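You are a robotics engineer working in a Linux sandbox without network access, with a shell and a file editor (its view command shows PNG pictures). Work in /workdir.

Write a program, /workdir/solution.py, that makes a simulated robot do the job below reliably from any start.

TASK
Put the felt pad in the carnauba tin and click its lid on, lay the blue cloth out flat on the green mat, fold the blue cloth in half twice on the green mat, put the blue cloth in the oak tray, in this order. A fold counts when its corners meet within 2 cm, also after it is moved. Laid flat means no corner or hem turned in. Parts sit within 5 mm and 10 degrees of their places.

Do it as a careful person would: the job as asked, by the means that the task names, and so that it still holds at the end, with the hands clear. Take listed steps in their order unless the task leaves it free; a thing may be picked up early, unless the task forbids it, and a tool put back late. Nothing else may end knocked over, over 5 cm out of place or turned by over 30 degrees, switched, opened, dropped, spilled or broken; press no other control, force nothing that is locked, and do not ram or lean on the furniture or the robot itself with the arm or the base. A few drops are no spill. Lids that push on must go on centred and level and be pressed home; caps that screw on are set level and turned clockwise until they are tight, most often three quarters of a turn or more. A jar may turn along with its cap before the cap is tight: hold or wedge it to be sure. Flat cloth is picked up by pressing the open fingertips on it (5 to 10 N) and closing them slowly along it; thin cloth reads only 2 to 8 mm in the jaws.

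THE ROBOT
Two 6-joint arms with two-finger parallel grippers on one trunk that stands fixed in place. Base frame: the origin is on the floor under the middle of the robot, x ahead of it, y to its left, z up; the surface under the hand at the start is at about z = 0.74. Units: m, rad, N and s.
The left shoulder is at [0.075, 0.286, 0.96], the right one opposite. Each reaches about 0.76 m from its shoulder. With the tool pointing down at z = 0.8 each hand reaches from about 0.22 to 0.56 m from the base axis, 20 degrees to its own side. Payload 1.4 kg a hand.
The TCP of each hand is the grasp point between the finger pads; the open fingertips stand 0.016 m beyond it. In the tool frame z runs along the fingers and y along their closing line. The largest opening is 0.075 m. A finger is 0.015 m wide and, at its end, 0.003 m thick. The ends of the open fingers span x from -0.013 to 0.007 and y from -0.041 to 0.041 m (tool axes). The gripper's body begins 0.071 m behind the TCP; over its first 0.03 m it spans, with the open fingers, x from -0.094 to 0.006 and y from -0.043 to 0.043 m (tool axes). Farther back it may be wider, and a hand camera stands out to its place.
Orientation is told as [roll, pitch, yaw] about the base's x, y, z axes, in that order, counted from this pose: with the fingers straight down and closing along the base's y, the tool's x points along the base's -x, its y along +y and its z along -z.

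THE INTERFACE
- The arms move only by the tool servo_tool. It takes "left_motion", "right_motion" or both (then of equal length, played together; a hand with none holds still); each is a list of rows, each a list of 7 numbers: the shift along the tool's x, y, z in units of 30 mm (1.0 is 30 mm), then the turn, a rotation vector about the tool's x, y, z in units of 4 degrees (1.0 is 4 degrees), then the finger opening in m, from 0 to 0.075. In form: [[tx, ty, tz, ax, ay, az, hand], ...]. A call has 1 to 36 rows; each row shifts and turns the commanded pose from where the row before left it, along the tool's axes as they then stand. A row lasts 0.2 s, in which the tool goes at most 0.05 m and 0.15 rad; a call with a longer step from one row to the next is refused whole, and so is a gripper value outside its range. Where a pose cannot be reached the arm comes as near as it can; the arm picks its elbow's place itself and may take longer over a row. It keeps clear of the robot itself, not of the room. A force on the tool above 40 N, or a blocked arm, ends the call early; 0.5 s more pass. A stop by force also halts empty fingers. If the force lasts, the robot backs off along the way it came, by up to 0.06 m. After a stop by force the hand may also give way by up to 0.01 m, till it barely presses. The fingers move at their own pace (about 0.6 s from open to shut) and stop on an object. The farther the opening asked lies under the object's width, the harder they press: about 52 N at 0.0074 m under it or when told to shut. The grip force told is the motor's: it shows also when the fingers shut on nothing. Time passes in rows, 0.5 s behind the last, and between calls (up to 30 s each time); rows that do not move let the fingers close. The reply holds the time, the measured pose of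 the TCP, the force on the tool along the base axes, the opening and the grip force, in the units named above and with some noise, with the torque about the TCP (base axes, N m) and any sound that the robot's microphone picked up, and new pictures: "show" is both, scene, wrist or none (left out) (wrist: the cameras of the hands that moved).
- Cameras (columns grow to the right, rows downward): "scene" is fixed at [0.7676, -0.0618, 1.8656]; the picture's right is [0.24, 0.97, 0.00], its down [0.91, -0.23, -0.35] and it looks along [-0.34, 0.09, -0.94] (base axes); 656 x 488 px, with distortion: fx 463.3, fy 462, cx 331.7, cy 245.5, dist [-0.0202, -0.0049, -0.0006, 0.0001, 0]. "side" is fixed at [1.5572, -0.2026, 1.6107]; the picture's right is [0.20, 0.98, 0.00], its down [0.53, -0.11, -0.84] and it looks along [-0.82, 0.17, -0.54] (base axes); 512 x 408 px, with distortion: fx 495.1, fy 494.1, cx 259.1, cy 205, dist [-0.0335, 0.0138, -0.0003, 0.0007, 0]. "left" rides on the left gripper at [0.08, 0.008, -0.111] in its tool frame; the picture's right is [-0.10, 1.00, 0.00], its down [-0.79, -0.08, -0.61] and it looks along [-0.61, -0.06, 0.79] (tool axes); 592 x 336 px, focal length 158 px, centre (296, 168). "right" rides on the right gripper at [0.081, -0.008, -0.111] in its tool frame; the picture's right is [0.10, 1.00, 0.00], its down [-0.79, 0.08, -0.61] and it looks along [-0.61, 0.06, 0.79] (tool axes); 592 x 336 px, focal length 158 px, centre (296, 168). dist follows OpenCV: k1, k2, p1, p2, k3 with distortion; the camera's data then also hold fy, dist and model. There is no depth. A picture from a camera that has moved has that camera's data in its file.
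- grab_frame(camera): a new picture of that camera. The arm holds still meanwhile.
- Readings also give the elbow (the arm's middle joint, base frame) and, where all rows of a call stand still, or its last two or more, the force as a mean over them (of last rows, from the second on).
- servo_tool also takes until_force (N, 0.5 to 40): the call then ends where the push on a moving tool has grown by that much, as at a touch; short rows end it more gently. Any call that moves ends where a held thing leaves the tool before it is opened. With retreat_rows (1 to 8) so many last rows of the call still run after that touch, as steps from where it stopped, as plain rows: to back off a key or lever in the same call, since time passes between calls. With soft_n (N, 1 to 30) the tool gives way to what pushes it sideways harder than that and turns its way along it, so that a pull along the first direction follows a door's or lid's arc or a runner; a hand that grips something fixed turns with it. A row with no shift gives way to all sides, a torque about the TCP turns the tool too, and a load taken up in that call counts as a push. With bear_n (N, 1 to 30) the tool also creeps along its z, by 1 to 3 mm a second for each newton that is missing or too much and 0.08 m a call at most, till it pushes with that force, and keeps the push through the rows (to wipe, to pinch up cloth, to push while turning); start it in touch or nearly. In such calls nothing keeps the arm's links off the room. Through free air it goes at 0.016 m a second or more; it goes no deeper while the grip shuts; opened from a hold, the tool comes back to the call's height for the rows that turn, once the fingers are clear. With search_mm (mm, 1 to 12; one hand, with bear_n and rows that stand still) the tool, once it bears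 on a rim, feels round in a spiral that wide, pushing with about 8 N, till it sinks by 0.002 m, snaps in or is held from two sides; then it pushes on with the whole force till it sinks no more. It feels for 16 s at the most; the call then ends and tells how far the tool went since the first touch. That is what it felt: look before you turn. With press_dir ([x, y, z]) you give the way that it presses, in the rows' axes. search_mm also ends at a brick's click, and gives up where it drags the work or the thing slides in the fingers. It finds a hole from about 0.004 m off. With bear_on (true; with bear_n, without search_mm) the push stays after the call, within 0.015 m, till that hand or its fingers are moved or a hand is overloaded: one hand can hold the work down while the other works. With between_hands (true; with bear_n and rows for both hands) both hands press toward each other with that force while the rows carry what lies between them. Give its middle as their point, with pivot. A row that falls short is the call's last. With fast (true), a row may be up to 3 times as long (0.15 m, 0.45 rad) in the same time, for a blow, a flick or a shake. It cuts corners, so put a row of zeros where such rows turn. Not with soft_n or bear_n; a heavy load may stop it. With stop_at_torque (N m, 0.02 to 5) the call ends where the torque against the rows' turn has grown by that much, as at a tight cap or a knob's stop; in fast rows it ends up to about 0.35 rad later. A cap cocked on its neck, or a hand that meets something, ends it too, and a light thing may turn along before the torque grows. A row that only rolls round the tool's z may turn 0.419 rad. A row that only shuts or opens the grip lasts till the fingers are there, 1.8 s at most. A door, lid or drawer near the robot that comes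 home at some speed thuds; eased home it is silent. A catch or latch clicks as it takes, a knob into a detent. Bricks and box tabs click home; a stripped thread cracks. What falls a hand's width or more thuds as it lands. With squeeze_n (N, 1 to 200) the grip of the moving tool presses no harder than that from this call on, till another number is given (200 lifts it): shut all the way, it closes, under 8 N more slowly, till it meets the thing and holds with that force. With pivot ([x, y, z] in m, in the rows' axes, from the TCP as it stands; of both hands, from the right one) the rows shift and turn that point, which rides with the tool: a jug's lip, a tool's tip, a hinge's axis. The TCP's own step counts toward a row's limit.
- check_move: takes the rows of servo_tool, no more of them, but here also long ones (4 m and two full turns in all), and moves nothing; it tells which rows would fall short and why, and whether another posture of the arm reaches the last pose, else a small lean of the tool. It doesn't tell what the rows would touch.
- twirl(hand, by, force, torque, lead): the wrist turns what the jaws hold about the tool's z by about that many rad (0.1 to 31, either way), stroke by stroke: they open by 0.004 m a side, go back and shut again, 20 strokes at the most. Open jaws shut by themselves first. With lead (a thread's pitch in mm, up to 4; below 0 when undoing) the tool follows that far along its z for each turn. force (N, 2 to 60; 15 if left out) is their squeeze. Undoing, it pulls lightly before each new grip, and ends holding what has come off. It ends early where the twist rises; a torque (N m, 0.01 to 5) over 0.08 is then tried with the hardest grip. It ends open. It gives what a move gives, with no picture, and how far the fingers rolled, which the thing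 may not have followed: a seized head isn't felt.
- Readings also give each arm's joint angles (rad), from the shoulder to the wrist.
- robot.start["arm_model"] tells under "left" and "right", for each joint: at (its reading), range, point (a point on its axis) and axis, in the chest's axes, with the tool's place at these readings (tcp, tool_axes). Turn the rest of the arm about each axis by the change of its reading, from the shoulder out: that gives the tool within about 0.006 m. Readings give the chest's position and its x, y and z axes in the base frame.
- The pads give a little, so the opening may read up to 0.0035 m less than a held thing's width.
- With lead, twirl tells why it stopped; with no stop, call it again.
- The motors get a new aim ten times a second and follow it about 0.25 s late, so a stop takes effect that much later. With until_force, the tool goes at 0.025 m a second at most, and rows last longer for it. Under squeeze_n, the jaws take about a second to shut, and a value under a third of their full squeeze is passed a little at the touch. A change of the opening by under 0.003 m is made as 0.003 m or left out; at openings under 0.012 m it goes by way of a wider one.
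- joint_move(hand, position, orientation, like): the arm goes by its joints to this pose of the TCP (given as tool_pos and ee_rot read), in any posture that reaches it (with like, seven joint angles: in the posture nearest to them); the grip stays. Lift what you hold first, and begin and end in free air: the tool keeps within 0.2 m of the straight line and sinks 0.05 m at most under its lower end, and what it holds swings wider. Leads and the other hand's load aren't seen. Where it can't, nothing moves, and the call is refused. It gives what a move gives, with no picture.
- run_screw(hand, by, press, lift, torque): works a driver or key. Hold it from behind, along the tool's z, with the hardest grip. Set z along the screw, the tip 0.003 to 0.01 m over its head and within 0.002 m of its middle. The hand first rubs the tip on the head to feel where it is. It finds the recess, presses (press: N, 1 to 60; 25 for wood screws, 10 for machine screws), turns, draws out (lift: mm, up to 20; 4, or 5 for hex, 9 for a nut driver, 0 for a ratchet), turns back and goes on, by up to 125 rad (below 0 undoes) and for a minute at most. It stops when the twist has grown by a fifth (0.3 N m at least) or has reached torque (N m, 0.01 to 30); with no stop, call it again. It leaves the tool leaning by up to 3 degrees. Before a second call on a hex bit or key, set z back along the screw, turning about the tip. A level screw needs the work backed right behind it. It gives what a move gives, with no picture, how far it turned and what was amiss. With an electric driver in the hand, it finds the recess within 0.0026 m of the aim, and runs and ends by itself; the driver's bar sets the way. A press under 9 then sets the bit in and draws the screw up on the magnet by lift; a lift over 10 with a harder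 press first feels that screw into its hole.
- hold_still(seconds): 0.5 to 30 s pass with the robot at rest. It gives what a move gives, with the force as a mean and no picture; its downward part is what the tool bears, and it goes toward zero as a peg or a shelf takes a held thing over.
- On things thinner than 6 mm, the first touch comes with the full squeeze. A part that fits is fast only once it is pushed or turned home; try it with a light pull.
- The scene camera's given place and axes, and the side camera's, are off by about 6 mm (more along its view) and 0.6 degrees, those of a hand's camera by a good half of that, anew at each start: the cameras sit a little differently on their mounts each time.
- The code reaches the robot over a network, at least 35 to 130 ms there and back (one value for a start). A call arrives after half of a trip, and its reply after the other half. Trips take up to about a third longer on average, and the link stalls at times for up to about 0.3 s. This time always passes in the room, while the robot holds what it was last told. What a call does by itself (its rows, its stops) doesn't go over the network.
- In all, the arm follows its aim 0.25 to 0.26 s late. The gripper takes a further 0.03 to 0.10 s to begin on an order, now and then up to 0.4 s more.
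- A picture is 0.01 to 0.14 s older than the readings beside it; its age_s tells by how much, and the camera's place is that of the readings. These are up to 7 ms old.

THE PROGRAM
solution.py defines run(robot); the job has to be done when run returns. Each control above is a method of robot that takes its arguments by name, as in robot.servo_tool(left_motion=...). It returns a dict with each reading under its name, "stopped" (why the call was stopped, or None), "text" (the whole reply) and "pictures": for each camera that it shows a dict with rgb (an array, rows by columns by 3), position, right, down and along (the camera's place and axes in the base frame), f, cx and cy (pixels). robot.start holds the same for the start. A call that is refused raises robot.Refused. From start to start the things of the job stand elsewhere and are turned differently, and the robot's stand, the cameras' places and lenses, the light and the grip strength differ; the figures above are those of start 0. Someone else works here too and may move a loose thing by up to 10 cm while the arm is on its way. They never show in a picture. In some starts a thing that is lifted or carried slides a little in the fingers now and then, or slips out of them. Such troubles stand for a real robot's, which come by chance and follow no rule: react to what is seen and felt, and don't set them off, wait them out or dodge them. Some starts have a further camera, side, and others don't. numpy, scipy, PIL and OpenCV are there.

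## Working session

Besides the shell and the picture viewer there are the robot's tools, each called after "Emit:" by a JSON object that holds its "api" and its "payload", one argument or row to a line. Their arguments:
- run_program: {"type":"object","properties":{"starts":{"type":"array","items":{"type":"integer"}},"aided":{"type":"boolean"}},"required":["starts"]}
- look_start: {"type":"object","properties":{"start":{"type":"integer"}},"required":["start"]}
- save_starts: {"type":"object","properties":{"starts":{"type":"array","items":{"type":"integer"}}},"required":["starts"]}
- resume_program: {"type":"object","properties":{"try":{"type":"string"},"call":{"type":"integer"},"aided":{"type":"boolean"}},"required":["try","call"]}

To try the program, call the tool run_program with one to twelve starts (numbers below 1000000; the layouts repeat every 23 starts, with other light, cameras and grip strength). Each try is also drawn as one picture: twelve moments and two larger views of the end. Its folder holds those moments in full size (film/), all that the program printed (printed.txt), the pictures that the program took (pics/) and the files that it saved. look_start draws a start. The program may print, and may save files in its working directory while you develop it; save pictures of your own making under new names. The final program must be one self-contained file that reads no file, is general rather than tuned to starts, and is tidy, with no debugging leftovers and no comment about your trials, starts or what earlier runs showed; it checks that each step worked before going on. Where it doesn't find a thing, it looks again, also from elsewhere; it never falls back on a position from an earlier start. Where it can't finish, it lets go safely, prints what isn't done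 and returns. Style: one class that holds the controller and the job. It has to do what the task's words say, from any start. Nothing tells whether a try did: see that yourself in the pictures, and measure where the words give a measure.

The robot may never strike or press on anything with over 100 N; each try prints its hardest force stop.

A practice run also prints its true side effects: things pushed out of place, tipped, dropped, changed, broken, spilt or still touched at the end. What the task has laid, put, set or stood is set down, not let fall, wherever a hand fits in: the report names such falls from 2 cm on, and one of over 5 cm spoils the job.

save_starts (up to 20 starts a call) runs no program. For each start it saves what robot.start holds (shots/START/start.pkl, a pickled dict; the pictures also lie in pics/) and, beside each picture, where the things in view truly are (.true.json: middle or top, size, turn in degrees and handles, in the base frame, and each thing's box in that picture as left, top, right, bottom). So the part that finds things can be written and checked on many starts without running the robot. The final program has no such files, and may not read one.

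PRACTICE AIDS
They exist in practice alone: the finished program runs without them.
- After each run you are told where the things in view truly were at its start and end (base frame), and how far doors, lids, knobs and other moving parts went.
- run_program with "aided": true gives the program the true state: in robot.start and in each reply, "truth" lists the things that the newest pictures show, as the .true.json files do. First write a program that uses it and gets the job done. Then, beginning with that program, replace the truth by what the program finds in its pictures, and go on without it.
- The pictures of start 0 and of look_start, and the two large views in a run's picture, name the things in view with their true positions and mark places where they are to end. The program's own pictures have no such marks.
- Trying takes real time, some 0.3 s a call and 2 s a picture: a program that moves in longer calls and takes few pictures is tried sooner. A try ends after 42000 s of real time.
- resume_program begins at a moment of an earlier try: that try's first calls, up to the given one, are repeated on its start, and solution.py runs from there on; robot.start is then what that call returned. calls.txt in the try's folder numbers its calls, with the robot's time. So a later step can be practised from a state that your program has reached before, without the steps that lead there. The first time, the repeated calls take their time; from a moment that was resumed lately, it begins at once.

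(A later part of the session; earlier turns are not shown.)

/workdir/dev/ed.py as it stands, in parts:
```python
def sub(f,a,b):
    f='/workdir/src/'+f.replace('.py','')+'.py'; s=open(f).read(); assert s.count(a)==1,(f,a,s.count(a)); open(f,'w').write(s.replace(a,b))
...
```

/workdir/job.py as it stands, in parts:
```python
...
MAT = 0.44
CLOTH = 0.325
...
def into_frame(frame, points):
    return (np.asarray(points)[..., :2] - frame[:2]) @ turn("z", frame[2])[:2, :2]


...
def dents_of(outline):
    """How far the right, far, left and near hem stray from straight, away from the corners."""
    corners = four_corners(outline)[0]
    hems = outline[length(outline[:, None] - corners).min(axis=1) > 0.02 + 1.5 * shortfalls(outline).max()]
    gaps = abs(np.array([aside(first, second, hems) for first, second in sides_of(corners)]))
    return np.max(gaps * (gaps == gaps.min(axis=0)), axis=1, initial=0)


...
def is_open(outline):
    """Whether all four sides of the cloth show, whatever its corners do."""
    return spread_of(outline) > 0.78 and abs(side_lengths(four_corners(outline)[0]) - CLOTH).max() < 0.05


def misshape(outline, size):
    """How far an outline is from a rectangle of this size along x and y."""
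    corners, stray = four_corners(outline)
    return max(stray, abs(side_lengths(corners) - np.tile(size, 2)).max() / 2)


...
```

```bash
cd /workdir; cat src/70_cloth.py
```

```text
    # ------------------------------------------------------------ handling cloth

    def see_cloth(self):
        """The cloth's outline; a hand goes to look where it lies in the tray beyond the scene camera's view."""
        sightings = []
        for view in self.views_of(self.tray[:2] + [-0.05, 0.05], 0.26):
            outline = cloth_outline(view, self.mat)
            if outline is not None:
                hidden = np.sum(cut_off(view, outline) & (beyond_tray(self.tray, outline) < 0))
                sightings.append((hidden, view, outline))
                if hidden < 20:
                    break
        self.park()
        if not sightings:
            raise RuntimeError("the blue cloth was not found")
        _, self.scene, outline = min(sightings, key=lambda sighting: sighting[0])
        return outline

    def sweep(self, *stations, **options):
        """Takes hands through stations, each of which gives every hand's pose."""
        return self.move({hand: [station[hand] for station in stations] for hand in stations[0]}, **options)

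    def grip_at(self, hand, tip, inset=INSET, lean=0.1):
        """The pose on the bench that closes as nearly across a tip of the cloth as the arm allows, or None."""
        point = tip.place + inset * tip.inward
        if by_wall(self.tray, point):
            return None
        point = at_height(point, level_at(self.tray, point))
        out = outward(hand, point)
        twist = wrapped(bearing(tip.inward) - out, np.pi) if tip.yaw is None else wrapped(tip.yaw - out)
        for share in np.linspace(1, 0, 21):
            pose = self.reaching(hand, point, lean, out + share * twist)
            if pose is not None:
                return pose
        return None

    def arms_clear(self, *stations):
        """Whether the arms keep clear of each other in these stations, with a finger's width to spare."""
        motions = {}
        with suppress(RuntimeError, self.robot.Refused):
            for hand, side in SIDE.items():
                poses = [self.as_read(hand, self.nearest_to(hand, shifted(each[hand], [0, -0.01 * side, 0])))
                         for each in stations]
                motions[hand + "_motion"] = [row_between(*step, OPEN) for step in zip([self.aim[hand]] + poses, poses)]
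            return "other arm" not in self.robot.check_move(**motions)["text"]
        return False

    def hover(self, grips, opening):
        """Brings the hands, from outside, to just above their grips; tells whether they got there."""
        middle = np.mean([pose[:3, 3] for pose in grips.values()], axis=0)
        apart = {hand: shifted(pose, 0.05 * UP + (0.12 - min(length(pose[:3, 3] - middle), 0.12))
                               * unit(pose[:3, 3] - middle)) for hand, pose in grips.items()}
        there = all(length(self.tip(hand) - pose[:3, 3]) < 0.04 for hand, pose in grips.items())
        if not (there or self.travel(apart, opening=opening, height=TABLE + 0.08)):
            return False
        self.sweep(raised(grips, 0.019), opening=opening)
        self.settle(raised(grips, 0.016), within=0.002, tries=2)
        self.grips.update(grips)
        return True

    def rake(self, grips, force, opening, drift=(0, 0)):
        """Presses the open fingers on the cloth and closes them slowly along it; gives where the hands end.

        They move on with the drift (a unit vector) so that the leading finger stays in its place.
        """
        closing = self.opening[next(iter(grips))] - opening
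        ends = {hand: shifted(pose, at_height(drift, 0) * closing / 2) for hand, pose in grips.items()}
        self.sweep(grips, pressed(grips, force), rows=2)
        self.sweep(pressed(ends, force), opening=opening, rows=int(closing / 0.0059), squeeze_n=200)
        return ends

    def tighten(self, hands, force):
        """Shuts the fingers step by step, only until they hold so hard: a crushed tuck does not fall open again."""
        for opening in (0.008, 0.0048, 0.0016):
            loose = [hand for hand in hands if self.squeeze(hand) < force and self.opening[hand] > opening + 0.003]
            if loose:
                self.sweep(dict.fromkeys(loose), opening=opening)

    def nip(self, grips, force, drift=(0, 0)):
        """Rakes up a tuck of cloth and lifts it; tells whether it rose evenly, rather than in a wad."""
        grips = self.rake(grips, force, 0.008, drift)
        wadded = any(self.width(hand) > 0.0088 and self.squeeze(hand) > 7 for hand in grips)
        self.tighten(grips, 7)
        self.sweep(raised(grips, 0.002))
        self.tighten(grips, 3)
        self.sweep(raised(grips, 0.02), rows=2)
        return not wadded

    def pinch(self, tips, inset=INSET, opening=PINCH, lean=0.1, drift=(0, 0), thickness=0.0):
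        """Pinches the cloth up at each hand's tip, deeper and wider where that fails; tells whether all hold."""
        for more in (0.0, 0.005, 0.012):
            grips = {hand: self.grip_at(hand, tip, inset + more, lean) for hand, tip in tips.items()
                     if not (more and self.holding(hand))}
            if not grips or any(pose is None for pose in grips.values()):
                break
            grips = raised(grips, thickness)
            if not self.hover(grips, min(opening + 2 * more, WIDE_PINCH)):
                break
            self.nip(grips, max(6.5, 140 * opening) + 200 * more, drift)
        return self.holding(*tips)

    def holding(self, *hands):
        return all(0.0008 < self.width(hand) < 0.025 and self.squeeze(hand) > 0.6 for hand in hands)

    def let_go(self, *hands, opening=PINCH):
        self.sweep(dict.fromkeys(hands), opening=opening)
        self.withdraw(*hands)

    def set_down(self, *hands, opening=PINCH):
        """Lets go of the cloth; where a carry ended early, only after lowering it onto the bench."""
        for hand in hands:
            x, y, height = self.tip(hand) - TABLE * UP
            if height > 0.03 and self.holding(hand):
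                place = [np.clip(x, self.mat[0] - 0.05, 0.58), max(y, self.mat[1] - 0.05)]
                self.carry([{hand: placed(self.pose(hand), at_height(place, TABLE + up))} for up in (height, 0.015)])
        self.let_go(*hands, opening=opening)

    def withdraw(self, *hands):
        self.sweep({hand: shifted(self.aimed(hand), 0.02 * UP - 0.03 * self.aimed(hand)[:3, 2]) for hand in hands},
                   speed=0.12)

    def carry(self, stations, speed=0.2):
        """Takes hands smoothly through stations, as nearly as they reach; tells whether all still hold."""
        steps = []
        for first, second in zip([{hand: self.aimed(hand) for hand in stations[0]}] + stations, stations):
            count = max(rows_between(first[hand], second[hand], 0.95 * speed) for hand in first)
            steps += [{hand: self.nearest_to(hand, blend(first[hand], second[hand], (row + 1) / count))
                       for hand in first} for row in range(count)]
        return self.sweep(*steps, speed=speed, calm=True) and self.holding(*stations[0])

    def lined_up(self, middle, angle, gap, height, tilt=0.0):
        """A station for both hands on such a line, set against it as at the pinch, then tilted about it."""
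        station, change = {}, angle - line_between(self.grips)[1]
        for hand, side in SIDE.items():
            yaw = yaw_of(self.grips[hand])
            pose = tilted(turned(self.grips[hand], np.clip(yaw + change, -2.2, 2.2) - yaw), angle - np.pi / 2, tilt)
            station[hand] = placed(pose, at_height(middle + side * gap / 2 * heading(angle), TABLE + height))
        return station

    def hoisting(self, middle, gap, height):
        """Stations that lift what both hands hold until it hangs, and bring them abreast."""
        first_middle, first_angle, _ = line_between(self.grips)
        return [self.lined_up(first_middle + moved * (middle - first_middle),
                              first_angle + swung * wrapped(np.pi / 2 - first_angle), gap, height)
                for moved, swung in ((0.4, 0.3), (0.7, 0.7), (1.0, 1.0))]

    def stretch(self):
        """Draws the hands apart until the cloth between them is taut; tells how far apart that is."""
        for _ in range(10):
            self.sweep({hand: shifted(self.aimed(hand), [0, 0.015 * side, 0]) for hand, side in SIDE.items()}, rows=2)
            gap = self.tip("left")[1] - self.tip("right")[1]
            if self.aimed("left")[1, 3] - self.aimed("right")[1, 3] - gap > 0.014 or not self.holding(*SIDE):
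                break
        return gap

    def hang_out(self, outline, spent):
        """Lifts the cloth by its outermost tip in reach and draws it out, so that its farthest corner trails."""
        x, y, middle = self.spot[0] - 0.02, max(self.mat[1] - 0.09, -0.15), outline.mean(axis=0)
        tips = sorted(tips_of(outline), key=lambda tip: 0.1 * near_any(tip, spent) - length(tip.place - middle))
        anywhere = [Tip(place + part * (middle - place), np.pi, unit(middle - place))
                    for part in (0, 0.4, 0.8) for place in outline[::20]]
        choices = [*product(SIDE, tips), *product(SIDE, anywhere)]
        for hand, tip in islice((choice for choice in choices if self.grip_at(*choice) is not None), 8):
            if self.pinch({hand: tip}):
                way = [(np.clip(y, tip.place[1] - 0.2, tip.place[1] + 0.1), 0.47), (y, 0.47), (y + 0.08, 0.4),
                       (y + 0.4, 0.06), (y + 0.48, 0.01)]
                self.carry([{hand: leaning([x, across, TABLE + height], -0.6 * SIDE[hand], 0.1)}
                            for across, height in way])
                return self.set_down(hand)
            self.let_go(hand)
            self.park()
        raise RuntimeError("the cloth could not be taken")

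    def laying(self, way, start, end):
        """Places and heights through which to lay hanging cloth down this way, along x from start to end."""
        span = np.clip(start, max(0.26, self.mat[0] - MAT / 2 - 0.02), 0.73) - end[0]
        return [(end + [np.clip(span, -to_go, to_go), 0], height) for to_go, height in way]

    def lay_out(self, tips, way):
        """Lifts the cloth by two tips, stretches it and lays it down along the way, clear of the tray."""
        if self.pinch(tips):
            gap = max(line_between(self.grips)[2] - 0.035, 0.16)
            if self.carry(self.hoisting(way[0][0], gap, way[0][1] + 0.015)):
                gap = self.stretch() - 0.008
            spare = [0, max(0, gap - 0.3) / 2]
            self.carry([self.lined_up(place + spare, np.pi / 2, gap, height) for place, height in way], 0.16)
        self.set_down(*SIDE)

    def lay_way(self, tips, inward):
        """The way to lay the cloth by these tips, toward the robot or away from it; None if the arms cannot."""
        self.grips = {hand: self.grip_at(hand, tip) for hand, tip in tips.items()}
        if any(pose is None for pose in self.grips.values()):
            return None
        end = self.spot[0] - 0.155 if inward else max(0.66, self.spot[0] + 0.147)
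        way = self.laying(LAYING, 1.0 * inward, np.array([end, self.spot[1]]))
        gap = max(line_between(self.grips)[2] - 0.035, 0.16)
        stations = [raised(self.grips, 0.08), self.grips, *self.hoisting(way[0][0], gap, way[0][1])]
        return way if self.arms_clear(*stations, self.lined_up(way[-1][0], np.pi / 2, gap, 0.02)) else None

    def plan_lay(self, outline, spent, turn_over):
        """The best tips that both hands can lay the cloth out by and the way to lay it, or None."""
        for tips, beyond in pairs_of(outline, spent):
            abreast = bearing(tips["left"].place - tips["right"].place) - np.pi / 2
            for tips in tips, {hand: tip._replace(yaw=abreast) for hand, tip in tips.items()}:
                way = self.lay_way(tips, beyond != turn_over)
                if way is not None:
                    return tips, way
        return None

    def fingertip_at(self, hand, place):
        return self.nearest_to(hand, leaning(at_height(place, TABLE + 0.001), outward(hand, place), 0.2))

    def pull_hem(self, corners, hem, shifts):
        """Presses on both ends of a hem, draws them apart and slides them on by the shifts."""
        ends = [tip.place + 0.036 * tip.inward for tip in (corner_tip(corners, index) for index in hem)]
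        apart = at_height(unit(ends[0] - ends[1]), 0)
        stations = [{hand: self.fingertip_at(hand, place) for hand, place in zip(SIDE, ends + part * shifts)}
                    for part in np.linspace(0, 1, 6)]
        above = raised(stations[0], 0.025)
        if self.arms_clear(raised(above, 0.08), stations[0], stations[-1]) and self.travel(above, opening=0.0):
            self.settle(above, within=0.004, tries=1)
            self.sweep(stations[0], pressed(stations[0], 5), rows=2)
            goals = shifts + [self.tip(hand)[:2] for hand in SIDE]
            self.sweep(*({hand: pushing(hand, shifted(pose, 0.01 * SIDE[hand] * apart), 4 * SIDE[hand] * apart - 5 * UP)
                          for hand, pose in station.items()} for station in stations), speed=0.08)
            for _ in range(2):
                lags = np.clip(goals - [self.tip(hand)[:2] for hand in SIDE], -0.02, 0.02)
                self.sweep({hand: shifted(self.aimed(hand), [lag, lags[:, 1].mean(), 0])
                            for hand, lag in zip(SIDE, lags[:, 0])}, speed=0.08)
            self.sweep(raised({hand: self.pose(hand) for hand in SIDE}, 0.04))

    def flip_corner(self, corners, index, short):
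        """Slips a finger under a corner that is turned over and lays it out, while the other hand holds the hem.

        Tells whether it opened. If so, it is pushed up into an arch, which bends its crease the other way.
        """
        def shovel(inset, height=0.002, force=0):
            point = at_height(tip.place + inset * tip.inward, TABLE + height)
            pose = leaning(point + at_height(-0.015 * tip.inward, 0.014), yaw, 0.1)
            pose = self.nearest_to(hand, tilted(pose, bearing(-tip.inward), 0.7))
            pose = placed(pose, point + (PINCH / 2 + 0.003) * np.sign(pose[2, 1]) * pose[:3, 1])
            return pushing(hand, pose, -force * UP)

        hand, tip = "right" if index < 2 else "left", corner_tip(corners, index)
        other, out = OTHER[hand], outward(hand, tip.place)
        yaw = out + wrapped(bearing(tip.inward) + np.pi / 2 - out, np.pi)
        pin = corner_tip(corners, 3 - index)
        start = {hand: shovel(2 * short + 0.02, 0.006), other: self.fingertip_at(other, pin.place + 0.06 * pin.inward)}
        if not (self.arms_clear(raised(start, 0.1), start) and self.travel(raised(start, 0.025), opening=PINCH)):
            return False
        self.sweep(raised(start, 0.002), {hand: None, other: pushing(other, start[other], -8 * UP)}, rows=3)
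        self.settle({hand: start[hand]}, tries=2)
        self.go(hand, shovel(2 * short + 0.012, 0.004), shovel(short, 0.004), shovel(0.5 * short, 0.008),
< truncated lines 254-354 >
...lse
        misses = [(between_corners(self.look(hand), corners, hand) - self.tip(hand)[:2]) @ heading(tip.yaw + np.pi / 2)
                  for hand, tip in tips.items()]
        return np.abs(misses).max() < 0.0065

    def halve(self, corners):
        """Lifts the cloth by its middle line, so that the halves hang together, and lays them down."""
        self.creased = not self.pinch_middles(corners)
        if not self.creased:
            middle, _, gap = line_between(self.grips)
            way = self.laying(HALVING, 1.0, np.array([max(0.37, self.mat[0] - 0.17), middle[1]]))
            if self.carry(self.hoisting(way[0][0], gap + 0.004, way[0][1] + 0.025)):
                self.carry([self.lined_up(place, np.pi / 2, gap + 0.004, height, 0.7) for place, height in way], 0.12)
        self.set_down(*SIDE, opening=0.024)

    def swivel(self, corners, goal, way=1):
        """Presses on two opposite corners of the cloth and gives it a quarter turn, to the left (1) or right (-1)."""
        middle = corners.mean(axis=0)
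        angle = way * np.pi / 2 - bearing(corners[1:3].mean(axis=0) - middle)
        tips = {hand: corner_tip(corners, index) for hand, index in zip(SIDE, (2, 0) if way > 0 else (3, 1))}
        stations, bearing_down = [], []
        for part in np.linspace(0, 1, 21):
            frame = np.r_[middle + part * (goal - middle), part * angle]
            points = {hand: from_frame(frame, tip.place + 0.045 * tip.inward - middle) for hand, tip in tips.items()}
            stations.append({hand: self.nearest_to(hand, leaning(at_height(point, TABLE + 0.003),
                                                                 frame[2] - 0.8 * way - 0.5 * SIDE[hand], 0.0))
                             for hand, point in points.items()})
            bearing_down.append({hand: pushing(hand, pose, at_height(unit(points[hand] - frame[:2]), -6))
                                 for hand, pose in stations[-1].items()})
        self.travel(raised(stations[0], 0.025), opening=0.0)
        self.sweep(stations[0], bearing_down[0], rows=2)
        self.sweep(*bearing_down, speed=0.1)
        self.sweep(stations[-1], raised(stations[-1], 0.04))
        self.creased = False
        self.park("left")

    def astride(self, hand, corner, ahead, inset, height, tilt=0.0, lean=0.45):
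        """A pose that faces the other hand, so far ahead and inward from a corner (a frame) of the cloth."""
        return self.nearest_to(hand, facing(hand, corner, [ahead, inset, height], lean, tilt))

    def see_corner(self, hand, tip, yaw):
        return np.r_[outer_corners(self.look(hand), tip, TABLE + 0.004, 0.15).mean(axis=0), yaw]

    def scoop(self, hand, tip, yaw):
        """Slips one finger under the hem that the other hand holds up, slides it to the corner and shuts the fingers.

        Unlike a pinch this leaves no crease. Gives how far ahead and inward of the corner the fingertips hold.
        """
        def shovel(ahead, inset, height=0.004, opening=OPEN):
            pose = facing(hand, corner, [ahead, inset, touching + height], 0.3, 0.72)
            return shifted(pose, opening / 2 * SIDE[hand] * pose[:3, 1])

        corner, other, touching = np.r_[tip.place, yaw], OTHER[hand], 0.007
        for more in (0.0, 0.006, 0.012):
            self.go(hand, self.astride(hand, corner, 0.01, 0.0, 0.04), opening=OPEN)
            corner[:2] = np.clip(self.see_corner(hand, tip, yaw)[:2], tip.place - [0.02, 0.035], tip.place + 0.035)
            entry = min(0.06, abs(into_frame(corner, self.tip(other))[1]) / 2) + more
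            way_in = shovel(-0.012, -0.01, 0.02), shovel(-0.01, entry), shovel(0.028 + more, entry)
            if not self.arms_clear(*({hand: pose, other: self.aimed(other)} for pose in way_in)):
                break
            self.go(hand, *way_in[:2], pushing(hand, shovel(-0.01, entry, 0.0), -3 * UP))
            touching += self.tip(hand)[2] - shovel(-0.01, entry, 0.0)[2, 3]
            self.go(hand, shovel(-0.01, entry, 0.006))
            self.settle({hand: shovel(-0.01, entry)}, within=0.002, tries=2)
            self.go(hand, shovel(0.028 + more, entry), shovel(0.02, 0.018), speed=0.06)
            self.go(hand, shovel(0.02, 0.018, 0.003, 0.008), opening=0.008, rows=8, squeeze_n=200)
            self.tighten([hand], 200)
            if self.holding(hand) and (self.width(hand) > TWO_LAYERS or self.squeeze(hand) > 20):
                return into_frame(corner, self.tip(hand)) * [1, -SIDE[hand]]
            self.go(hand, shovel(0.015, 0.018), shovel(-0.02, 0.018, 0.015), opening=OPEN, rows=4)
            self.go(other, shifted(self.aimed(other), 0.008 * UP))
        raise RuntimeError("the finger would not go under the hem")

    def take_end(self, corners, yaw):
        """Gets both near corners of the cloth by their faces, each hand lifting the hem for the other.

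        The grippers' bodies overlap while one tilts behind the other: they lean apart before they swing past.
        """
        tips = {"left": corner_tip(corners, 3), "right": corner_tip(corners, 0)}
        left, right = (partial(self.astride, hand, np.r_[tip.place, yaw]) for hand, tip in tips.items())
        if not self.hover({"left": left(0.01, 0.0, 0.025), "right": right(0.01, 0.015, 0.025)}, OPEN):
            raise RuntimeError("the end of the cloth is out of reach")
        place = from_frame(self.see_corner("right", tips["right"], yaw), [END_PINCH / 2 - 0.005, 0])
        if not self.pinch({"right": Tip(place, np.pi, heading(yaw + np.pi / 2), yaw + np.pi / 2)},
                          0.018, END_PINCH, APART, heading(yaw)):
            raise RuntimeError("the end of the cloth would not stay in the fingers")
        self.go("right", right(END_PINCH, 0.034, 0.052, -0.4), speed=0.1)
        holds = [self.scoop("left", tips["left"], yaw)]
        self.sweep(*({"left": left(0.025, 0.016, 0.024, tilt, APART), "right": right(*place, APART)}
                     for tilt, *place in ((0.72, 0.04, 0.014, 0.022, -0.4), (0.3, 0.035, 0.016, 0.012, 0))), speed=0.1)
        self.go("right", right(0.01, 0.016, 0.015, 0, APART), opening=OPEN, rows=3)
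        self.sweep({"left": left(0.04, 0.035, 0.045, -0.35), "right": right(0.01, -0.01, 0.04)}, speed=0.12)
        holds.append(self.scoop("right", tips["right"], yaw))
        self.sweep({"left": left(0.045, 0.016, 0.04, -0.35, APART), "right": right(0.04, 0.016, 0.04, 0.72, APART)},
                   speed=0.1)
        return holds

    def fold_over(self, corners):
        """Lays the near end of the cloth on the far end."""
        def station(back, height, lean=0.45):
            return {hand: self.astride(hand, end, -back - ahead, inset, height, lean=lean)
                    for hand, end, (ahead, inset) in zip(SIDE, ends, holds + UNFURLING)}

        yaw = bearing(corners[1] + corners[2] - corners[0] - corners[3])
        tips, holds = (corner_tip(corners, 2), corner_tip(corners, 1)), self.take_end(corners, yaw)
        ends = [np.r_[tip.place, yaw] for tip in tips]
        if not self.carry([station(0.24, 0.06, APART), station(0.18, 0.075, APART), station(0.12, 0.07)], 0.1):
            raise RuntimeError("the end of the cloth would not stay in the fingers")
        ends = [self.see_corner(hand, tip, yaw) for hand, tip in zip(SIDE, tips)]
        self.carry([station(0.018, 0.037), station(0.005, 0.02)], 0.1)
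        self.settle(station(0.005, 0.02), within=0.002, tries=2)
        self.sweep(station(-0.012, 0.024), opening=0.04, rows=3)
        self.sweep(station(-0.042, 0.023), station(-0.046, 0.06), speed=0.08)

    def steer(self, places, angle):
        """Presses the open fingers on the folded cloth and slides it through places.

        Turns it on the first leg, by as much of the angle as the arm allows, and tells by how much.
        """
        places = np.concatenate([np.linspace(first, second, 16) for first, second in zip(places, places[1:])])
        for angle, twist in product((angle, angle / 2, 0), (0, -0.3, 0.3, -0.6, 0.6)):
            yaw = (outward("right", places[0]) + outward("right", places[-1]) - angle) / 2 + twist
            poses = [self.reaching("right", at_height(place, TABLE + 0.006), yaw=yaw + angle * min(step / 15, 1))
                     for step, place in enumerate(places)]
            if all(pose is not None for pose in poses):
                break
        else:
            raise RuntimeError("the folded cloth lies out of reach")
        if self.travel({"right": shifted(poses[0], 0.03 * UP)}, opening=OPEN):
            self.go("right", poses[0], pushing("right", poses[0], -6 * UP), rows=2)
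            self.go("right", *(pushing("right", pose, -6 * UP) for pose in poses), speed=0.1, rest=1)
            self.go("right", shifted(self.pose("right"), 0.04 * UP))
        return angle

    def see_square(self, opening):
        """Finds the folded cloth, whose open corner lies at about this bearing from its middle."""
        outline = self.see_cloth()
        if misshape(outline, (CLOTH / 2, CLOTH / 2)) > 0.03:
            raise RuntimeError("the cloth is not folded square")
        corners = four_corners(outline)[0]
        corners = np.roll(corners, -np.argmax(corners @ heading(opening)), axis=0)
        level = level_at(self.tray, corners.mean(axis=0))
        ends = outer_corners(self.scene, corner_tip(corners, 0), level + 0.004)
        tip = Tip(ends.mean(axis=0), np.pi / 2, unit(corners[2] - ends.mean(axis=0)))
        neat, top = top_corner(self.scene, corners, level + 0.008)
        apart = max(length(ends[0] - ends[1]) - 0.003, *length(ends - top))
        if level > TABLE:  # the tray's walls may hide a lower corner, so the crossing of the sides stands for it
            apart = max(apart, length(corners[0] - top) + 0.0063)
        self.square = Square(corners, tip, apart, neat)

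    def check_square(self):
        too_wide, too_long = side_lengths(self.square.corners)[[3, 0]] - CLOTH / 2
        if self.square.apart > 0.02 or self.square.neat < 0.62 or too_wide > 0.0185 or too_long > 0.0105:
            raise RuntimeError("the corners of the cloth do not meet")

    def line_up(self):
        """Slides and turns the folded cloth, a little at a time, until it points at the tray's corner."""
        way = self.tray[2] + self.entry
        start = self.tray[:2] + RUN_UP * heading(way)
        for _ in range(5):
            middle, opening = self.square.corners.mean(axis=0), bearing(-self.square.tip.inward)
            angle = wrapped(way - bearing(corner_tip(self.square.corners, 2).inward))
            if abs(angle) < 0.12 and length(middle - start) < 0.024:
                break
            goal = start if abs(angle) < 1.15 else (middle + start) / 2
            angle = self.steer([middle, [goal[0], max(middle[1], goal[1])], goal], np.clip(angle, -1.15, 1.15))
            self.see_square(opening + 0.6 * angle)

    # ------------------------------------------------------------ the job

    def fold_twice(self, corners):
        self.halve(corners)
        outline = self.see_cloth()
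        if misshape(outline, (CLOTH / 2, CLOTH)) > 0.015:
            raise RuntimeError("the first fold is crooked")
        between_arms = np.clip([0.465, 0], self.mat[:2] - [0.035, 0.1], self.mat[:2] + [0.04, 0.1])
        self.swivel(four_corners(outline)[0], between_arms)
        outline = self.see_cloth()
        if misshape(outline, (CLOTH, CLOTH / 2)) > 0.013:
            raise RuntimeError("the halved cloth would not turn")
        self.fold_over(four_corners(outline)[0])
        self.see_square(np.pi / 4)
        self.check_square()

    def stow_cloth(self):
        """Draws the folded cloth by its closed corner over a corner of the tray and down into the well."""
        self.see_tray(self.tray[:2])
        back = heading(self.tray[2] + self.entry)
        for _ in range(3):
            if beyond_tray(self.tray, self.square.corners).min() > 0:
                self.line_up()
            tip = corner_tip(self.square.corners, 2)
            out = outward("right", (tip.place + self.tray[:2]) / 2)
            tip = tip._replace(yaw=out + wrapped(bearing(tip.inward) - out, np.pi))
            lean = 0.3 * heading(tip.yaw) @ tip.inward
            if not self.pinch({"right": tip}, 0.015, PINCH, lean, tip.inward, 0.005):
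                raise RuntimeError("the corner of the folded cloth could not be taken")
            yaw, to_go = yaw_of(self.grips["right"]), (self.tip("right")[:2] - self.tray[:2]) @ back
            way = [(to_go - 0.015, 0.05)] + [step for step in STOWING if step[0] < to_go]
            self.carry([{"right": leaning(at_height(self.tray[:2] + far * back, TABLE + height), yaw, lean)}
                        for far, height in way], 0.08)
            self.let_go("right", opening=0.03)
            self.see_square(bearing(back))
            if abs(into_frame(self.tray, self.square.corners)).max() < TRAY_OUTER + 0.01:
                return self.check_square()
        raise RuntimeError("the cloth would not go into the tray")

    def put_cloth_away(self):
        """Lays the cloth flat, folds it and stows it, from the beginning again where a step goes wrong."""
        self.see_tray(self.tray[:2])
        self.slide_tray(self.plan_bench())
        for rounds_left in range(40, -1, -1):
            try:
                self.fold_twice(self.flatten())
                return self.stow_cloth()
            except (RuntimeError, self.robot.Refused) as trouble:
                if not rounds_left or self.reading["time_s"] > PATIENCE:
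                    raise
                print(f"Laying the cloth out again after {self.reading['time_s']:.0f} s: {trouble}.")
                self.free_hands()

    def free_hands(self):
        held = [hand for hand in SIDE if self.squeeze(hand) > 1.5]
        if held and self.mat is not None:
            self.set_down(*held, opening=OPEN)

    def survey(self):
        self.calibrate()
        self.spot = np.clip([0.44, 0], self.mat[:2] - 0.035, self.mat[:2] + 0.03)
        self.see_tray(self.mat[:2] - [0, 0.33])
        self.home = self.tray

    def tidy_up(self):
        """Lets go of what is still held, slides the tray back to where it stood and takes the hands away."""
        self.free_hands()
        if self.home is not None:
            self.see_tray(self.tray[:2])
            self.slide_tray(self.home)
        self.park()

    def run(self):
        steps = [(self.survey, "finding the things"), (self.put_pad_in_tin, "pad into the tin"),
                 (self.put_lid_on, "lid on the tin"), (self.put_cloth_away, "cloth flat, folded twice and in the tray")]
        for todo in (steps, [(self.tidy_up, "tray back in its place, hands clear")]):
            try:
                while todo:
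                    todo[0][0]()
                    todo.pop(0)
            except (RuntimeError, self.robot.Refused) as trouble:
                print(f"Stopped: {trouble}. Not done: {'; '.join(name for _, name in todo)}.")
```

```bash
cd /workdir; sed -n 250,358p src/70_cloth.py
```

```text
            return False
        self.sweep(raised(start, 0.002), {hand: None, other: pushing(other, start[other], -8 * UP)}, rows=3)
        self.settle({hand: start[hand]}, tries=2)
        self.go(hand, shovel(2 * short + 0.012, 0.004), shovel(short, 0.004), shovel(0.5 * short, 0.008),
                shovel(0.2 * short, 0.004), shovel(0.2 * short, force=5), speed=0.05)
        ends = outer_corners(self.look(hand), tip, TABLE + 0.004)
        finger = tip.place + self.tip(hand)[:2] - shovel(0)[:2, 3]
        opened = length(ends[0] - ends[1]) < (finger - ends.mean(axis=0)) @ tip.inward
        if opened:
            self.go(hand, shovel(1.2 * short + 0.015, force=5), shovel(0.2 * short - 0.015, force=5), speed=0.05)
        self.sweep(raised({each: self.pose(each) for each in SIDE}, 0.04))
        return opened

    def dress(self):
        """Turns the corners of the spread cloth out and draws its hems straight and into place; gives its outline."""
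        goal, pulled, stuck_at = rectangle(np.r_[self.spot, 0], CLOTH) + SKEW, np.zeros(2), np.full(4, np.inf)
        for moves_left in range(12, -1, -1):
            outline = self.see_cloth()
            if not (moves_left and is_open(outline)):
                break
            corners, short = four_corners(outline)[0], shortfalls(outline)
            shifts = np.clip((goal - corners)[HEMS], [[[0, -0.04]], [[-0.1, -0.04]]], [[[0.1, 0.04]], [[0, 0.04]]])
            slack = np.minimum(CLOTH - side_lengths(corners)[1::2], 0.02)
            shear = max(abs(shear_of(corners) - shear_of(goal)) - 0.003, 0)
            needs = slack + 0.25 * length(shifts).max(axis=1) + 3 * shear
            needs = (np.minimum(needs, 0.05) - 0.008 * pulled ** 2) * (short.max() < 0.018)
            short *= short < stuck_at - 0.003
            hem, corner = needs.argmax(), short.argmax()
            if short[corner] > (0.014 if needs[hem] > 0.008 else 0.0095):
                if not self.flip_corner(corners, corner, short[corner]):
                    stuck_at[corner] = short[corner]
            elif needs[hem] > 0.008:
                pulled[hem] += 1
                self.pull_hem(corners, HEMS[hem], shifts[hem])
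            else:
                break
        return outline

    def flatten(self):
        """Lays the cloth out again and again, by the best corners that show, until it lies flat on the mat.

        What is turned in mostly opens as it trails. So the cloth is swivelled where that is at one of its sides,
        and turned over by the lay where a corner stays tucked under.
        """
        spent, tries, doubt, turned_at = [], 0, 0, None
        for attempt in range(40):
            outline = self.dress()
            corners, short, spread = four_corners(outline)[0], shortfalls(outline), spread_of(outline)
            unturned = turned_at != attempt - 1
            if misshape(outline, (CLOTH, CLOTH)) <= 0.0075 and abs(into_frame(self.mat, corners)).max() < MAT / 2:
                side = unturned and attempt < 25 and self.curled_side(corners)
                if not side:
                    return corners
                self.swivel(corners, self.spot + [0.02, 0.03], -side)
                spent, turned_at = [], attempt
                continue
            if self.reading["time_s"] > PATIENCE:
                break
            tries += 1
            worth_laying = tries <= 12 if spread > 0.6 else attempt and tries <= 3
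            deep, wide = side_lengths(corners).reshape(2, 2).min(axis=0)
            dents = dents_of(outline) * is_open(outline)
            rolled_side = unturned and dents[::2].max() > max(0.0075, *dents[1::2])
            if worth_laying and spread > 0.7 and (deep - wide > 0.03 or rolled_side):
                self.swivel(outline[length(outline[:, None] - corners).argmin(axis=0)], self.spot + [0.02, 0.03])
                spent, turned_at = [], attempt
                continue
            doubt = (doubt + 1) * (spread > 0.7)
            if dents[1::2].max() > 0.0075:
                spent, doubt = corners[HEMS[dents[1::2].argmax()]], doubt + 1
            elif is_open(outline) and short.max() > max(0.0105, (CLOTH - deep) / 2):
                spent, doubt = [corners[short.argmax()]], doubt + (short.max() > 0.015)
            plan = self.plan_lay(outline, spent, doubt >= 3) if worth_laying else None
            if plan is None:
                self.hang_out(outline, spent)
                spent, tries = [self.tip("left")[:2]], 0
            else:
                self.lay_out(*plan)
                spent, doubt = [self.tip(hand)[:2] for hand in SIDE], doubt * (doubt < 3)
        raise RuntimeError("the cloth would not lie flat")

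    def hover_at_middles(self, tips):
        grips = {hand: self.grip_at(hand, tip, 0.018) for hand, tip in tips.items()}
        return all(pose is not None for pose in grips.values()) and self.hover(grips, MIDDLE_PINCH)

    def curled_side(self, corners):
        """The side (1 or -1) on which a near corner curls most: the first fold would tuck it under.

        Gives 0 where neither curls much and the side hems are free of creases from a failed pinch.
        """
        self.hover_at_middles(halving_line(self.scene, corners))
        blunt = {} if self.creased else {0: 0.0135}
        for hand, index in zip(SIDE, HEMS[1]):
            ends = outer_corners(self.look(hand), corner_tip(corners, index), TABLE + 0.003)
            blunt[SIDE[hand]] = length(ends[0] - ends[1])
        return max(blunt, key=blunt.get)

    def pinch_middles(self, corners):
        """Pinches up the middles of the left and right hems; tells whether the fingers drew both halves in alike."""
        for close_up in (False, True):
            tips = {hand: halving_line(self.look(hand) if close_up else self.scene, corners)[hand] for hand in SIDE}
            if not self.hover_at_middles(tips):
                return False
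        if not (self.nip(self.grips, 8.5) and self.holding(*SIDE)):
            return False
        misses = [(between_corners(self.look(hand), corners, hand) - self.tip(hand)[:2]) @ heading(tip.yaw + np.pi / 2)
                  for hand, tip in tips.items()]
        return np.abs(misses).max() < 0.0065
```

```bash
cd /workdir; grep -n "def dents_of" -A14 job.py; grep -n "def misshape" -A10 job.py; grep -n "def is_open" -A8 job.py; cat build.sh; nproc; uptime
```

```text
694:def dents_of(outline):
695-    """How far the right, far, left and near hem stray from straight, away from the corners."""
696-    corners = four_corners(outline)[0]
697-    hems = outline[length(outline[:, None] - corners).min(axis=1) > 0.02 + 1.5 * shortfalls(outline).max()]
698-    gaps = abs(np.array([aside(first, second, hems) for first, second in sides_of(corners)]))
699-    return np.max(gaps * (gaps == gaps.min(axis=0)), axis=1, initial=0)
700-
701-
702-def shear_of(corners):
703-    """How far the near side of a parallelogram is offset along the far one."""
704-    return (length(corners[3] - corners[1]) - length(corners[2] - corners[0])) / np.sqrt(2)
705-
706-
707-def is_open(outline):
708-    """Whether all four sides of the cloth show, whatever its corners do."""
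712:def misshape(outline, size):
713-    """How far an outline is from a rectangle of this size along x and y."""
714-    corners, stray = four_corners(outline)
715-    return max(stray, abs(side_lengths(corners) - np.tile(size, 2)).max() / 2)
716-
717-
718-# ---------------------------------------------------------------- controller and job
719-
720-class Job:
721-    """Drives both arms and does the job. A step that cannot be finished raises RuntimeError."""
722-
707:def is_open(outline):
708-    """Whether all four sides of the cloth show, whatever its corners do."""
709-    return spread_of(outline) > 0.78 and abs(side_lengths(four_corners(outline)[0]) - CLOTH).max() < 0.05
710-
711-
712-def misshape(outline, size):
713-    """How far an outline is from a rectangle of this size along x and y."""
714-    corners, stray = four_corners(outline)
715-    return max(stray, abs(side_lengths(corners) - np.tile(size, 2)).max() / 2)
#!/bin/bash
cd /workdir; cat src/*.py > job.py; python3 -c "import job"
2
 00:38:59 up 1 day,  4:08,  0 users,  load average: 0.34, 0.44, 0.36
```

```bash
cd /workdir; sed -n 1,62p job.py; cat dev/ed.py
```

```text
"""Packs a waxing kit away: pad into the tin, lid on, cloth laid flat, folded twice, into the tray.

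The mat's edges tie the scene camera and both arms into one frame, in which all places are told.
A pose is a 4 x 4 matrix with the tool's axes and the point between the fingertips.
"""
import re
from collections import namedtuple
from contextlib import suppress
from functools import partial
from itertools import islice, permutations, product

import cv2
import numpy as np
from scipy import ndimage
from scipy.optimize import least_squares
from scipy.spatial.transform import Rotation

# The things of the job (m).
TABLE = 0.74
MAT = 0.44
CLOTH = 0.325
TRAY_FLOOR, LEDGE_TOP, TRAY_TOP = TABLE + 0.008, TABLE + 0.018, TABLE + 0.032
TRAY_INNER, TRAY_WALL, TRAY_OUTER, TRAY_LEDGE = 0.104, 0.109, 0.114, 0.198  # from the middle of its well
RUN_UP = 0.31  # from the folded cloth to the middle of the well
Round = namedtuple("Round", "name radius height look bite squeeze", defaults=[None, None])
PAD = Round("felt pad", 0.0195, 0.019, "felt", bite=0.0065, squeeze=15)
TIN = Round("tin", 0.025, 0.032, "wax")  # as it stands out of the ledge
LID = Round("lid", 0.028, 0.013, "metal", bite=0.009, squeeze=200)
RIM = LEDGE_TOP + TIN.height
WAX = LEDGE_TOP + 0.0095  # what the pad lies on in the tin
SEAT = LEDGE_TOP + 0.023  # the lower edge of the lid on the tin
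WOOD, BLUE = -0.25, 0.28  # against the mat, wood is less blue than the first, the cloth more than the second

# The robot.
SIDE = {"left": 1, "right": -1}
OTHER = {"left": "right", "right": "left"}
OPEN, WIDE_PINCH, MIDDLE_PINCH, END_PINCH, PINCH = 0.075, 0.072, 0.061, 0.05, 0.038
TWO_LAYERS = 0.0023  # the least that they read in a light grip
APART = 0.62  # the lean at which two hands that face each other keep their bodies clear
INSET = 0.02  # from a corner of the cloth to the pinch
FEELING = np.array([[0, 0], [-2, 2], [-2, -2], [3, 0], [0, 4], [0, -4]]) / 1000  # steps aside where a part jams
# Ways of laying hanging cloth down (distance still to go, height): shallow while its hem lands.
LAYING = (0.45, 0.32), (0.3, 0.268), (0.195, 0.19), (0.065, 0.045), (0.0, 0.007)
HALVING = (0.26, 0.152), (0.125, 0.103), (0.042, 0.04), (0.0, 0.012)
STOWING = (0.13, 0.047), (0.04, 0.041), (-0.04, 0.035), (-0.097, 0.021)  # from the middle of the well, height
UNFURLING = np.array([[0.004, -0.011], [0.003, 0.003]])  # how far a let-go end falls ahead and outward: left, right
SKEW = 0.0022 * np.array([[0, -1], [0, 1], [0, 1], [0, -1]])  # gives the outer layer its longer way round the fold
PATIENCE = 3600  # seconds after which the cloth is not laid out anew
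HEMS = np.array([[2, 1], [3, 0]])  # the corners for the left and the right hand at the far and at the near hem
ROW_TIME, ROW_SHIFT, ROW_TURN, MOST_ROWS = 0.2, 0.03, np.radians(4), 36
UPPER_ARM, FOREARM, WRIST, ELBOW_SET = 0.264, 0.2522, 0.074, 0.2405
TIP_BEYOND_TCP = 0.016
TIP_FROM_WRIST = np.array([0.0441, 0.0, 0.1664 + TIP_BEYOND_TCP])
HAND_CAMERA = np.array([0.081, 0.0, -0.128])
OPEN_TIPS = np.array([[0.0058, -0.0395, 0.0], [0.0058, 0.0395, 0.0]])  # as the hand's camera sees them
JOINTS_LOW = np.array([-1.4, -1.2, 0.75, -1.45, 0.2, -1.95])
JOINTS_HIGH = np.array([1.4, 1.9, 2.9, 1.47, 2.95, 1.95])
JOINTS_SPARE = np.array([0.1, 0.1, 0.15, 0.06, 0.1, 0.1])
JOINT_STIFFNESS = np.array([80.0, 80.0, 80.0, 10.0, 10.0, 10.0])  # N m / rad
TILTS = sorted(0.04 * np.arange(-16, 43), key=abs)
FINGERS_DOWN = np.diag([-1.0, 1.0, -1.0])
UP = np.array([0.0, 0.0, 1.0])
def sub(f,a,b):
    f='/workdir/src/'+f.replace('.py','')+'.py'; s=open(f).read(); assert s.count(a)==1,(f,a,s.count(a)); open(f,'w').write(s.replace(a,b))
def between(f,a,b,new):
    f='/workdir/src/'+f.replace('.py','')+'.py'; s=open(f).read(); i=s.index(a); k=s.index(b,i+1) if b else len(s); open(f,'w').write(s[:i]+new+s[k:])
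```

```bash
cd /workdir/dev; cat > e.py <<'EOF'
from ed import *
sub('10_head','PATIENCE = 3600 ','PATIENCE = 4800 ')
sub('10_head','FEELING = np','DENT = 0.006  # a hem that strays farther from straight is turned in\nFEELING = np')
sub('70_cloth','''            unturned = turned_at != attempt - 1
            if misshape(outline, (CLOTH, CLOTH)) <= 0.0075 and abs(into_frame(self.mat, corners)).max() < MAT / 2:
''','''            unturned, dents = turned_at != attempt - 1, dents_of(outline) * is_open(outline)
            on_mat = abs(into_frame(self.mat, corners)).max() < MAT / 2
            if on_mat and misshape(outline, (CLOTH, CLOTH)) <= 0.0075 and dents.max() <= DENT:
''')
sub('70_cloth','''            dents = dents_of(outline) * is_open(outline)
            rolled_side = unturned and dents[::2].max() > max(0.0075, *dents[1::2])''','''            rolled_side = unturned and dents[::2].max() > max(DENT, *dents[1::2])''')
sub('70_cloth','if dents[1::2].max() > 0.0075:','if dents[1::2].max() > DENT:')
EOF
python3 e.py; cd ..; ./build.sh; awk 'length>120' job.py; cp job.py solution.py; cp job.py dev/job_batch3.py; diff dev/job_batch2.py job.py
```

```text
40a41
> DENT = 0.006  # a hem that strays farther from straight is turned in
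46,48c47,49
< UNFURLING = np.array([[0.004, -0.012], [0.002, 0.004]])  # how far a let-go end falls ahead and outward: left, right
< SKEW = 0.0035 * np.array([[0, -1], [0, 1], [0, 1], [0, -1]])  # gives the outer layer its longer way round the fold
< PATIENCE = 2700  # seconds after which the cloth is not laid out anew
---
> UNFURLING = np.array([[0.004, -0.011], [0.003, 0.003]])  # how far a let-go end falls ahead and outward: left, right
> SKEW = 0.0022 * np.array([[0, -1], [0, 1], [0, 1], [0, -1]])  # gives the outer layer its longer way round the fold
> PATIENCE = 4800  # seconds after which the cloth is not laid out anew
502c503,504
<     votes, yaws, scores = np.where(wood, 0.5, -0.5) * np.isfinite(colour), np.radians(np.arange(0, 180, 6)), []
---
>     votes = np.where(wood, 0.5, -0.5 * (colour < BLUE)) * np.isfinite(colour)
>     yaws, scores = np.radians(np.arange(0, 180, 6)), []
570a573,578
> def cut_off(view, outline):
>     """Which places of an outline lie at the edge of what the picture shows."""
>     around = outline + 0.006 * unit(outline - outline.mean(axis=0))
>     return np.isnan(from_above(view, "blue", around[None], TABLE + 0.003))[0]
> 
> 
686a695,702
> def dents_of(outline):
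>     """How far the right, far, left and near hem stray from straight, away from the corners."""
>     corners = four_corners(outline)[0]
>     hems = outline[length(outline[:, None] - corners).min(axis=1) > 0.02 + 1.5 * shortfalls(outline).max()]
>     gaps = abs(np.array([aside(first, second, hems) for first, second in sides_of(corners)]))
>     return np.max(gaps * (gaps == gaps.min(axis=0)), axis=1, initial=0)
> 
> 
710c726
<         self.clicked = False
---
>         self.clicked = self.creased = False
951c967
<         for shift in ([0.0, 0.0], [-0.06, 0.06], [0.0, -0.08]):
---
>         for shift in ([0.0, 0.0], [-0.05, 0.05], [-0.13, 0.06], [0.0, -0.08]):
1195,1198c1211,1214
<         for _ in range(3):
<             self.park()
<             self.scene = self.look("scene")
<             outline = cloth_outline(self.scene, self.mat)
---
>         """The cloth's outline; a hand goes to look where it lies in the tray beyond the scene camera's view."""
>         sightings = []
>         for view in self.views_of(self.tray[:2] + [-0.05, 0.05], 0.26):
>             outline = cloth_outline(view, self.mat)
1200,1201c1216,1224
<                 return outline
<         raise RuntimeError("the blue cloth was not found")
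---
>                 hidden = np.sum(cut_off(view, outline) & (beyond_tray(self.tray, outline) < 0))
>                 sightings.append((hidden, view, outline))
>                 if hidden < 20:
>                     break
>         self.park()
>         if not sightings:
>             raise RuntimeError("the blue cloth was not found")
>         _, self.scene, outline = min(sightings, key=lambda sighting: sighting[0])
>         return outline
1459c1482
<             needs = (needs - 0.008 * pulled ** 2) * (short.max() < 0.018)
---
>             needs = (np.minimum(needs, 0.05) - 0.008 * pulled ** 2) * (short.max() < 0.018)
1482,1483c1505,1508
<             if misshape(outline, (CLOTH, CLOTH)) <= 0.0075 and abs(into_frame(self.mat, corners)).max() < MAT / 2:
<                 side = turned_at != attempt - 1 and attempt < 25 and self.curled_side(corners)
---
>             unturned, dents = turned_at != attempt - 1, dents_of(outline) * is_open(outline)
>             on_mat = abs(into_frame(self.mat, corners)).max() < MAT / 2
>             if on_mat and misshape(outline, (CLOTH, CLOTH)) <= 0.0075 and dents.max() <= DENT:
>                 side = unturned and attempt < 25 and self.curled_side(corners)
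1492c1517
<             worth_laying = tries <= 12 if spread > 0.6 else attempt and tries <= 4
---
>             worth_laying = tries <= 12 if spread > 0.6 else attempt and tries <= 3
1494c1519,1520
<             if worth_laying and spread > 0.7 and deep - wide > 0.03:
---
>             rolled_side = unturned and dents[::2].max() > max(DENT, *dents[1::2])
>             if worth_laying and spread > 0.7 and (deep - wide > 0.03 or rolled_side):
1496c1522
<                 spent = []
---
>                 spent, turned_at = [], attempt
1499c1525,1527
<             if is_open(outline) and short.max() > max(0.0105, (CLOTH - deep) / 2):
---
>             if dents[1::2].max() > DENT:
>                 spent, doubt = corners[HEMS[dents[1::2].argmax()]], doubt + 1
>             elif is_open(outline) and short.max() > max(0.0105, (CLOTH - deep) / 2):
1515c1543,1546
<         """The side (1, -1 or 0) on which a near corner curls most: the first fold would tuck it under."""
---
>         """The side (1 or -1) on which a near corner curls most: the first fold would tuck it under.
> 
>         Gives 0 where neither curls much and the side hems are free of creases from a failed pinch.
>         """
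1517c1548
<         blunt = {0: 0.0135}
---
>         blunt = {} if self.creased else {0: 0.0135}
1537c1568,1569
<         if self.pinch_middles(corners):
---
>         self.creased = not self.pinch_middles(corners)
>         if not self.creased:
1561a1594
>         self.creased = False
1679,1680c1712,1713
<         oversize = side_lengths(self.square.corners)[[3, 0]].max() - CLOTH / 2
<         if self.square.apart > 0.02 or self.square.neat < 0.62 or oversize > 0.0105:
---
>         too_wide, too_long = side_lengths(self.square.corners)[[3, 0]] - CLOTH / 2
>         if self.square.apart > 0.02 or self.square.neat < 0.62 or too_wide > 0.0185 or too_long > 0.0105:
1739c1772
<         for rounds_left in range(11, -1, -1):
---
>         for rounds_left in range(40, -1, -1):
```

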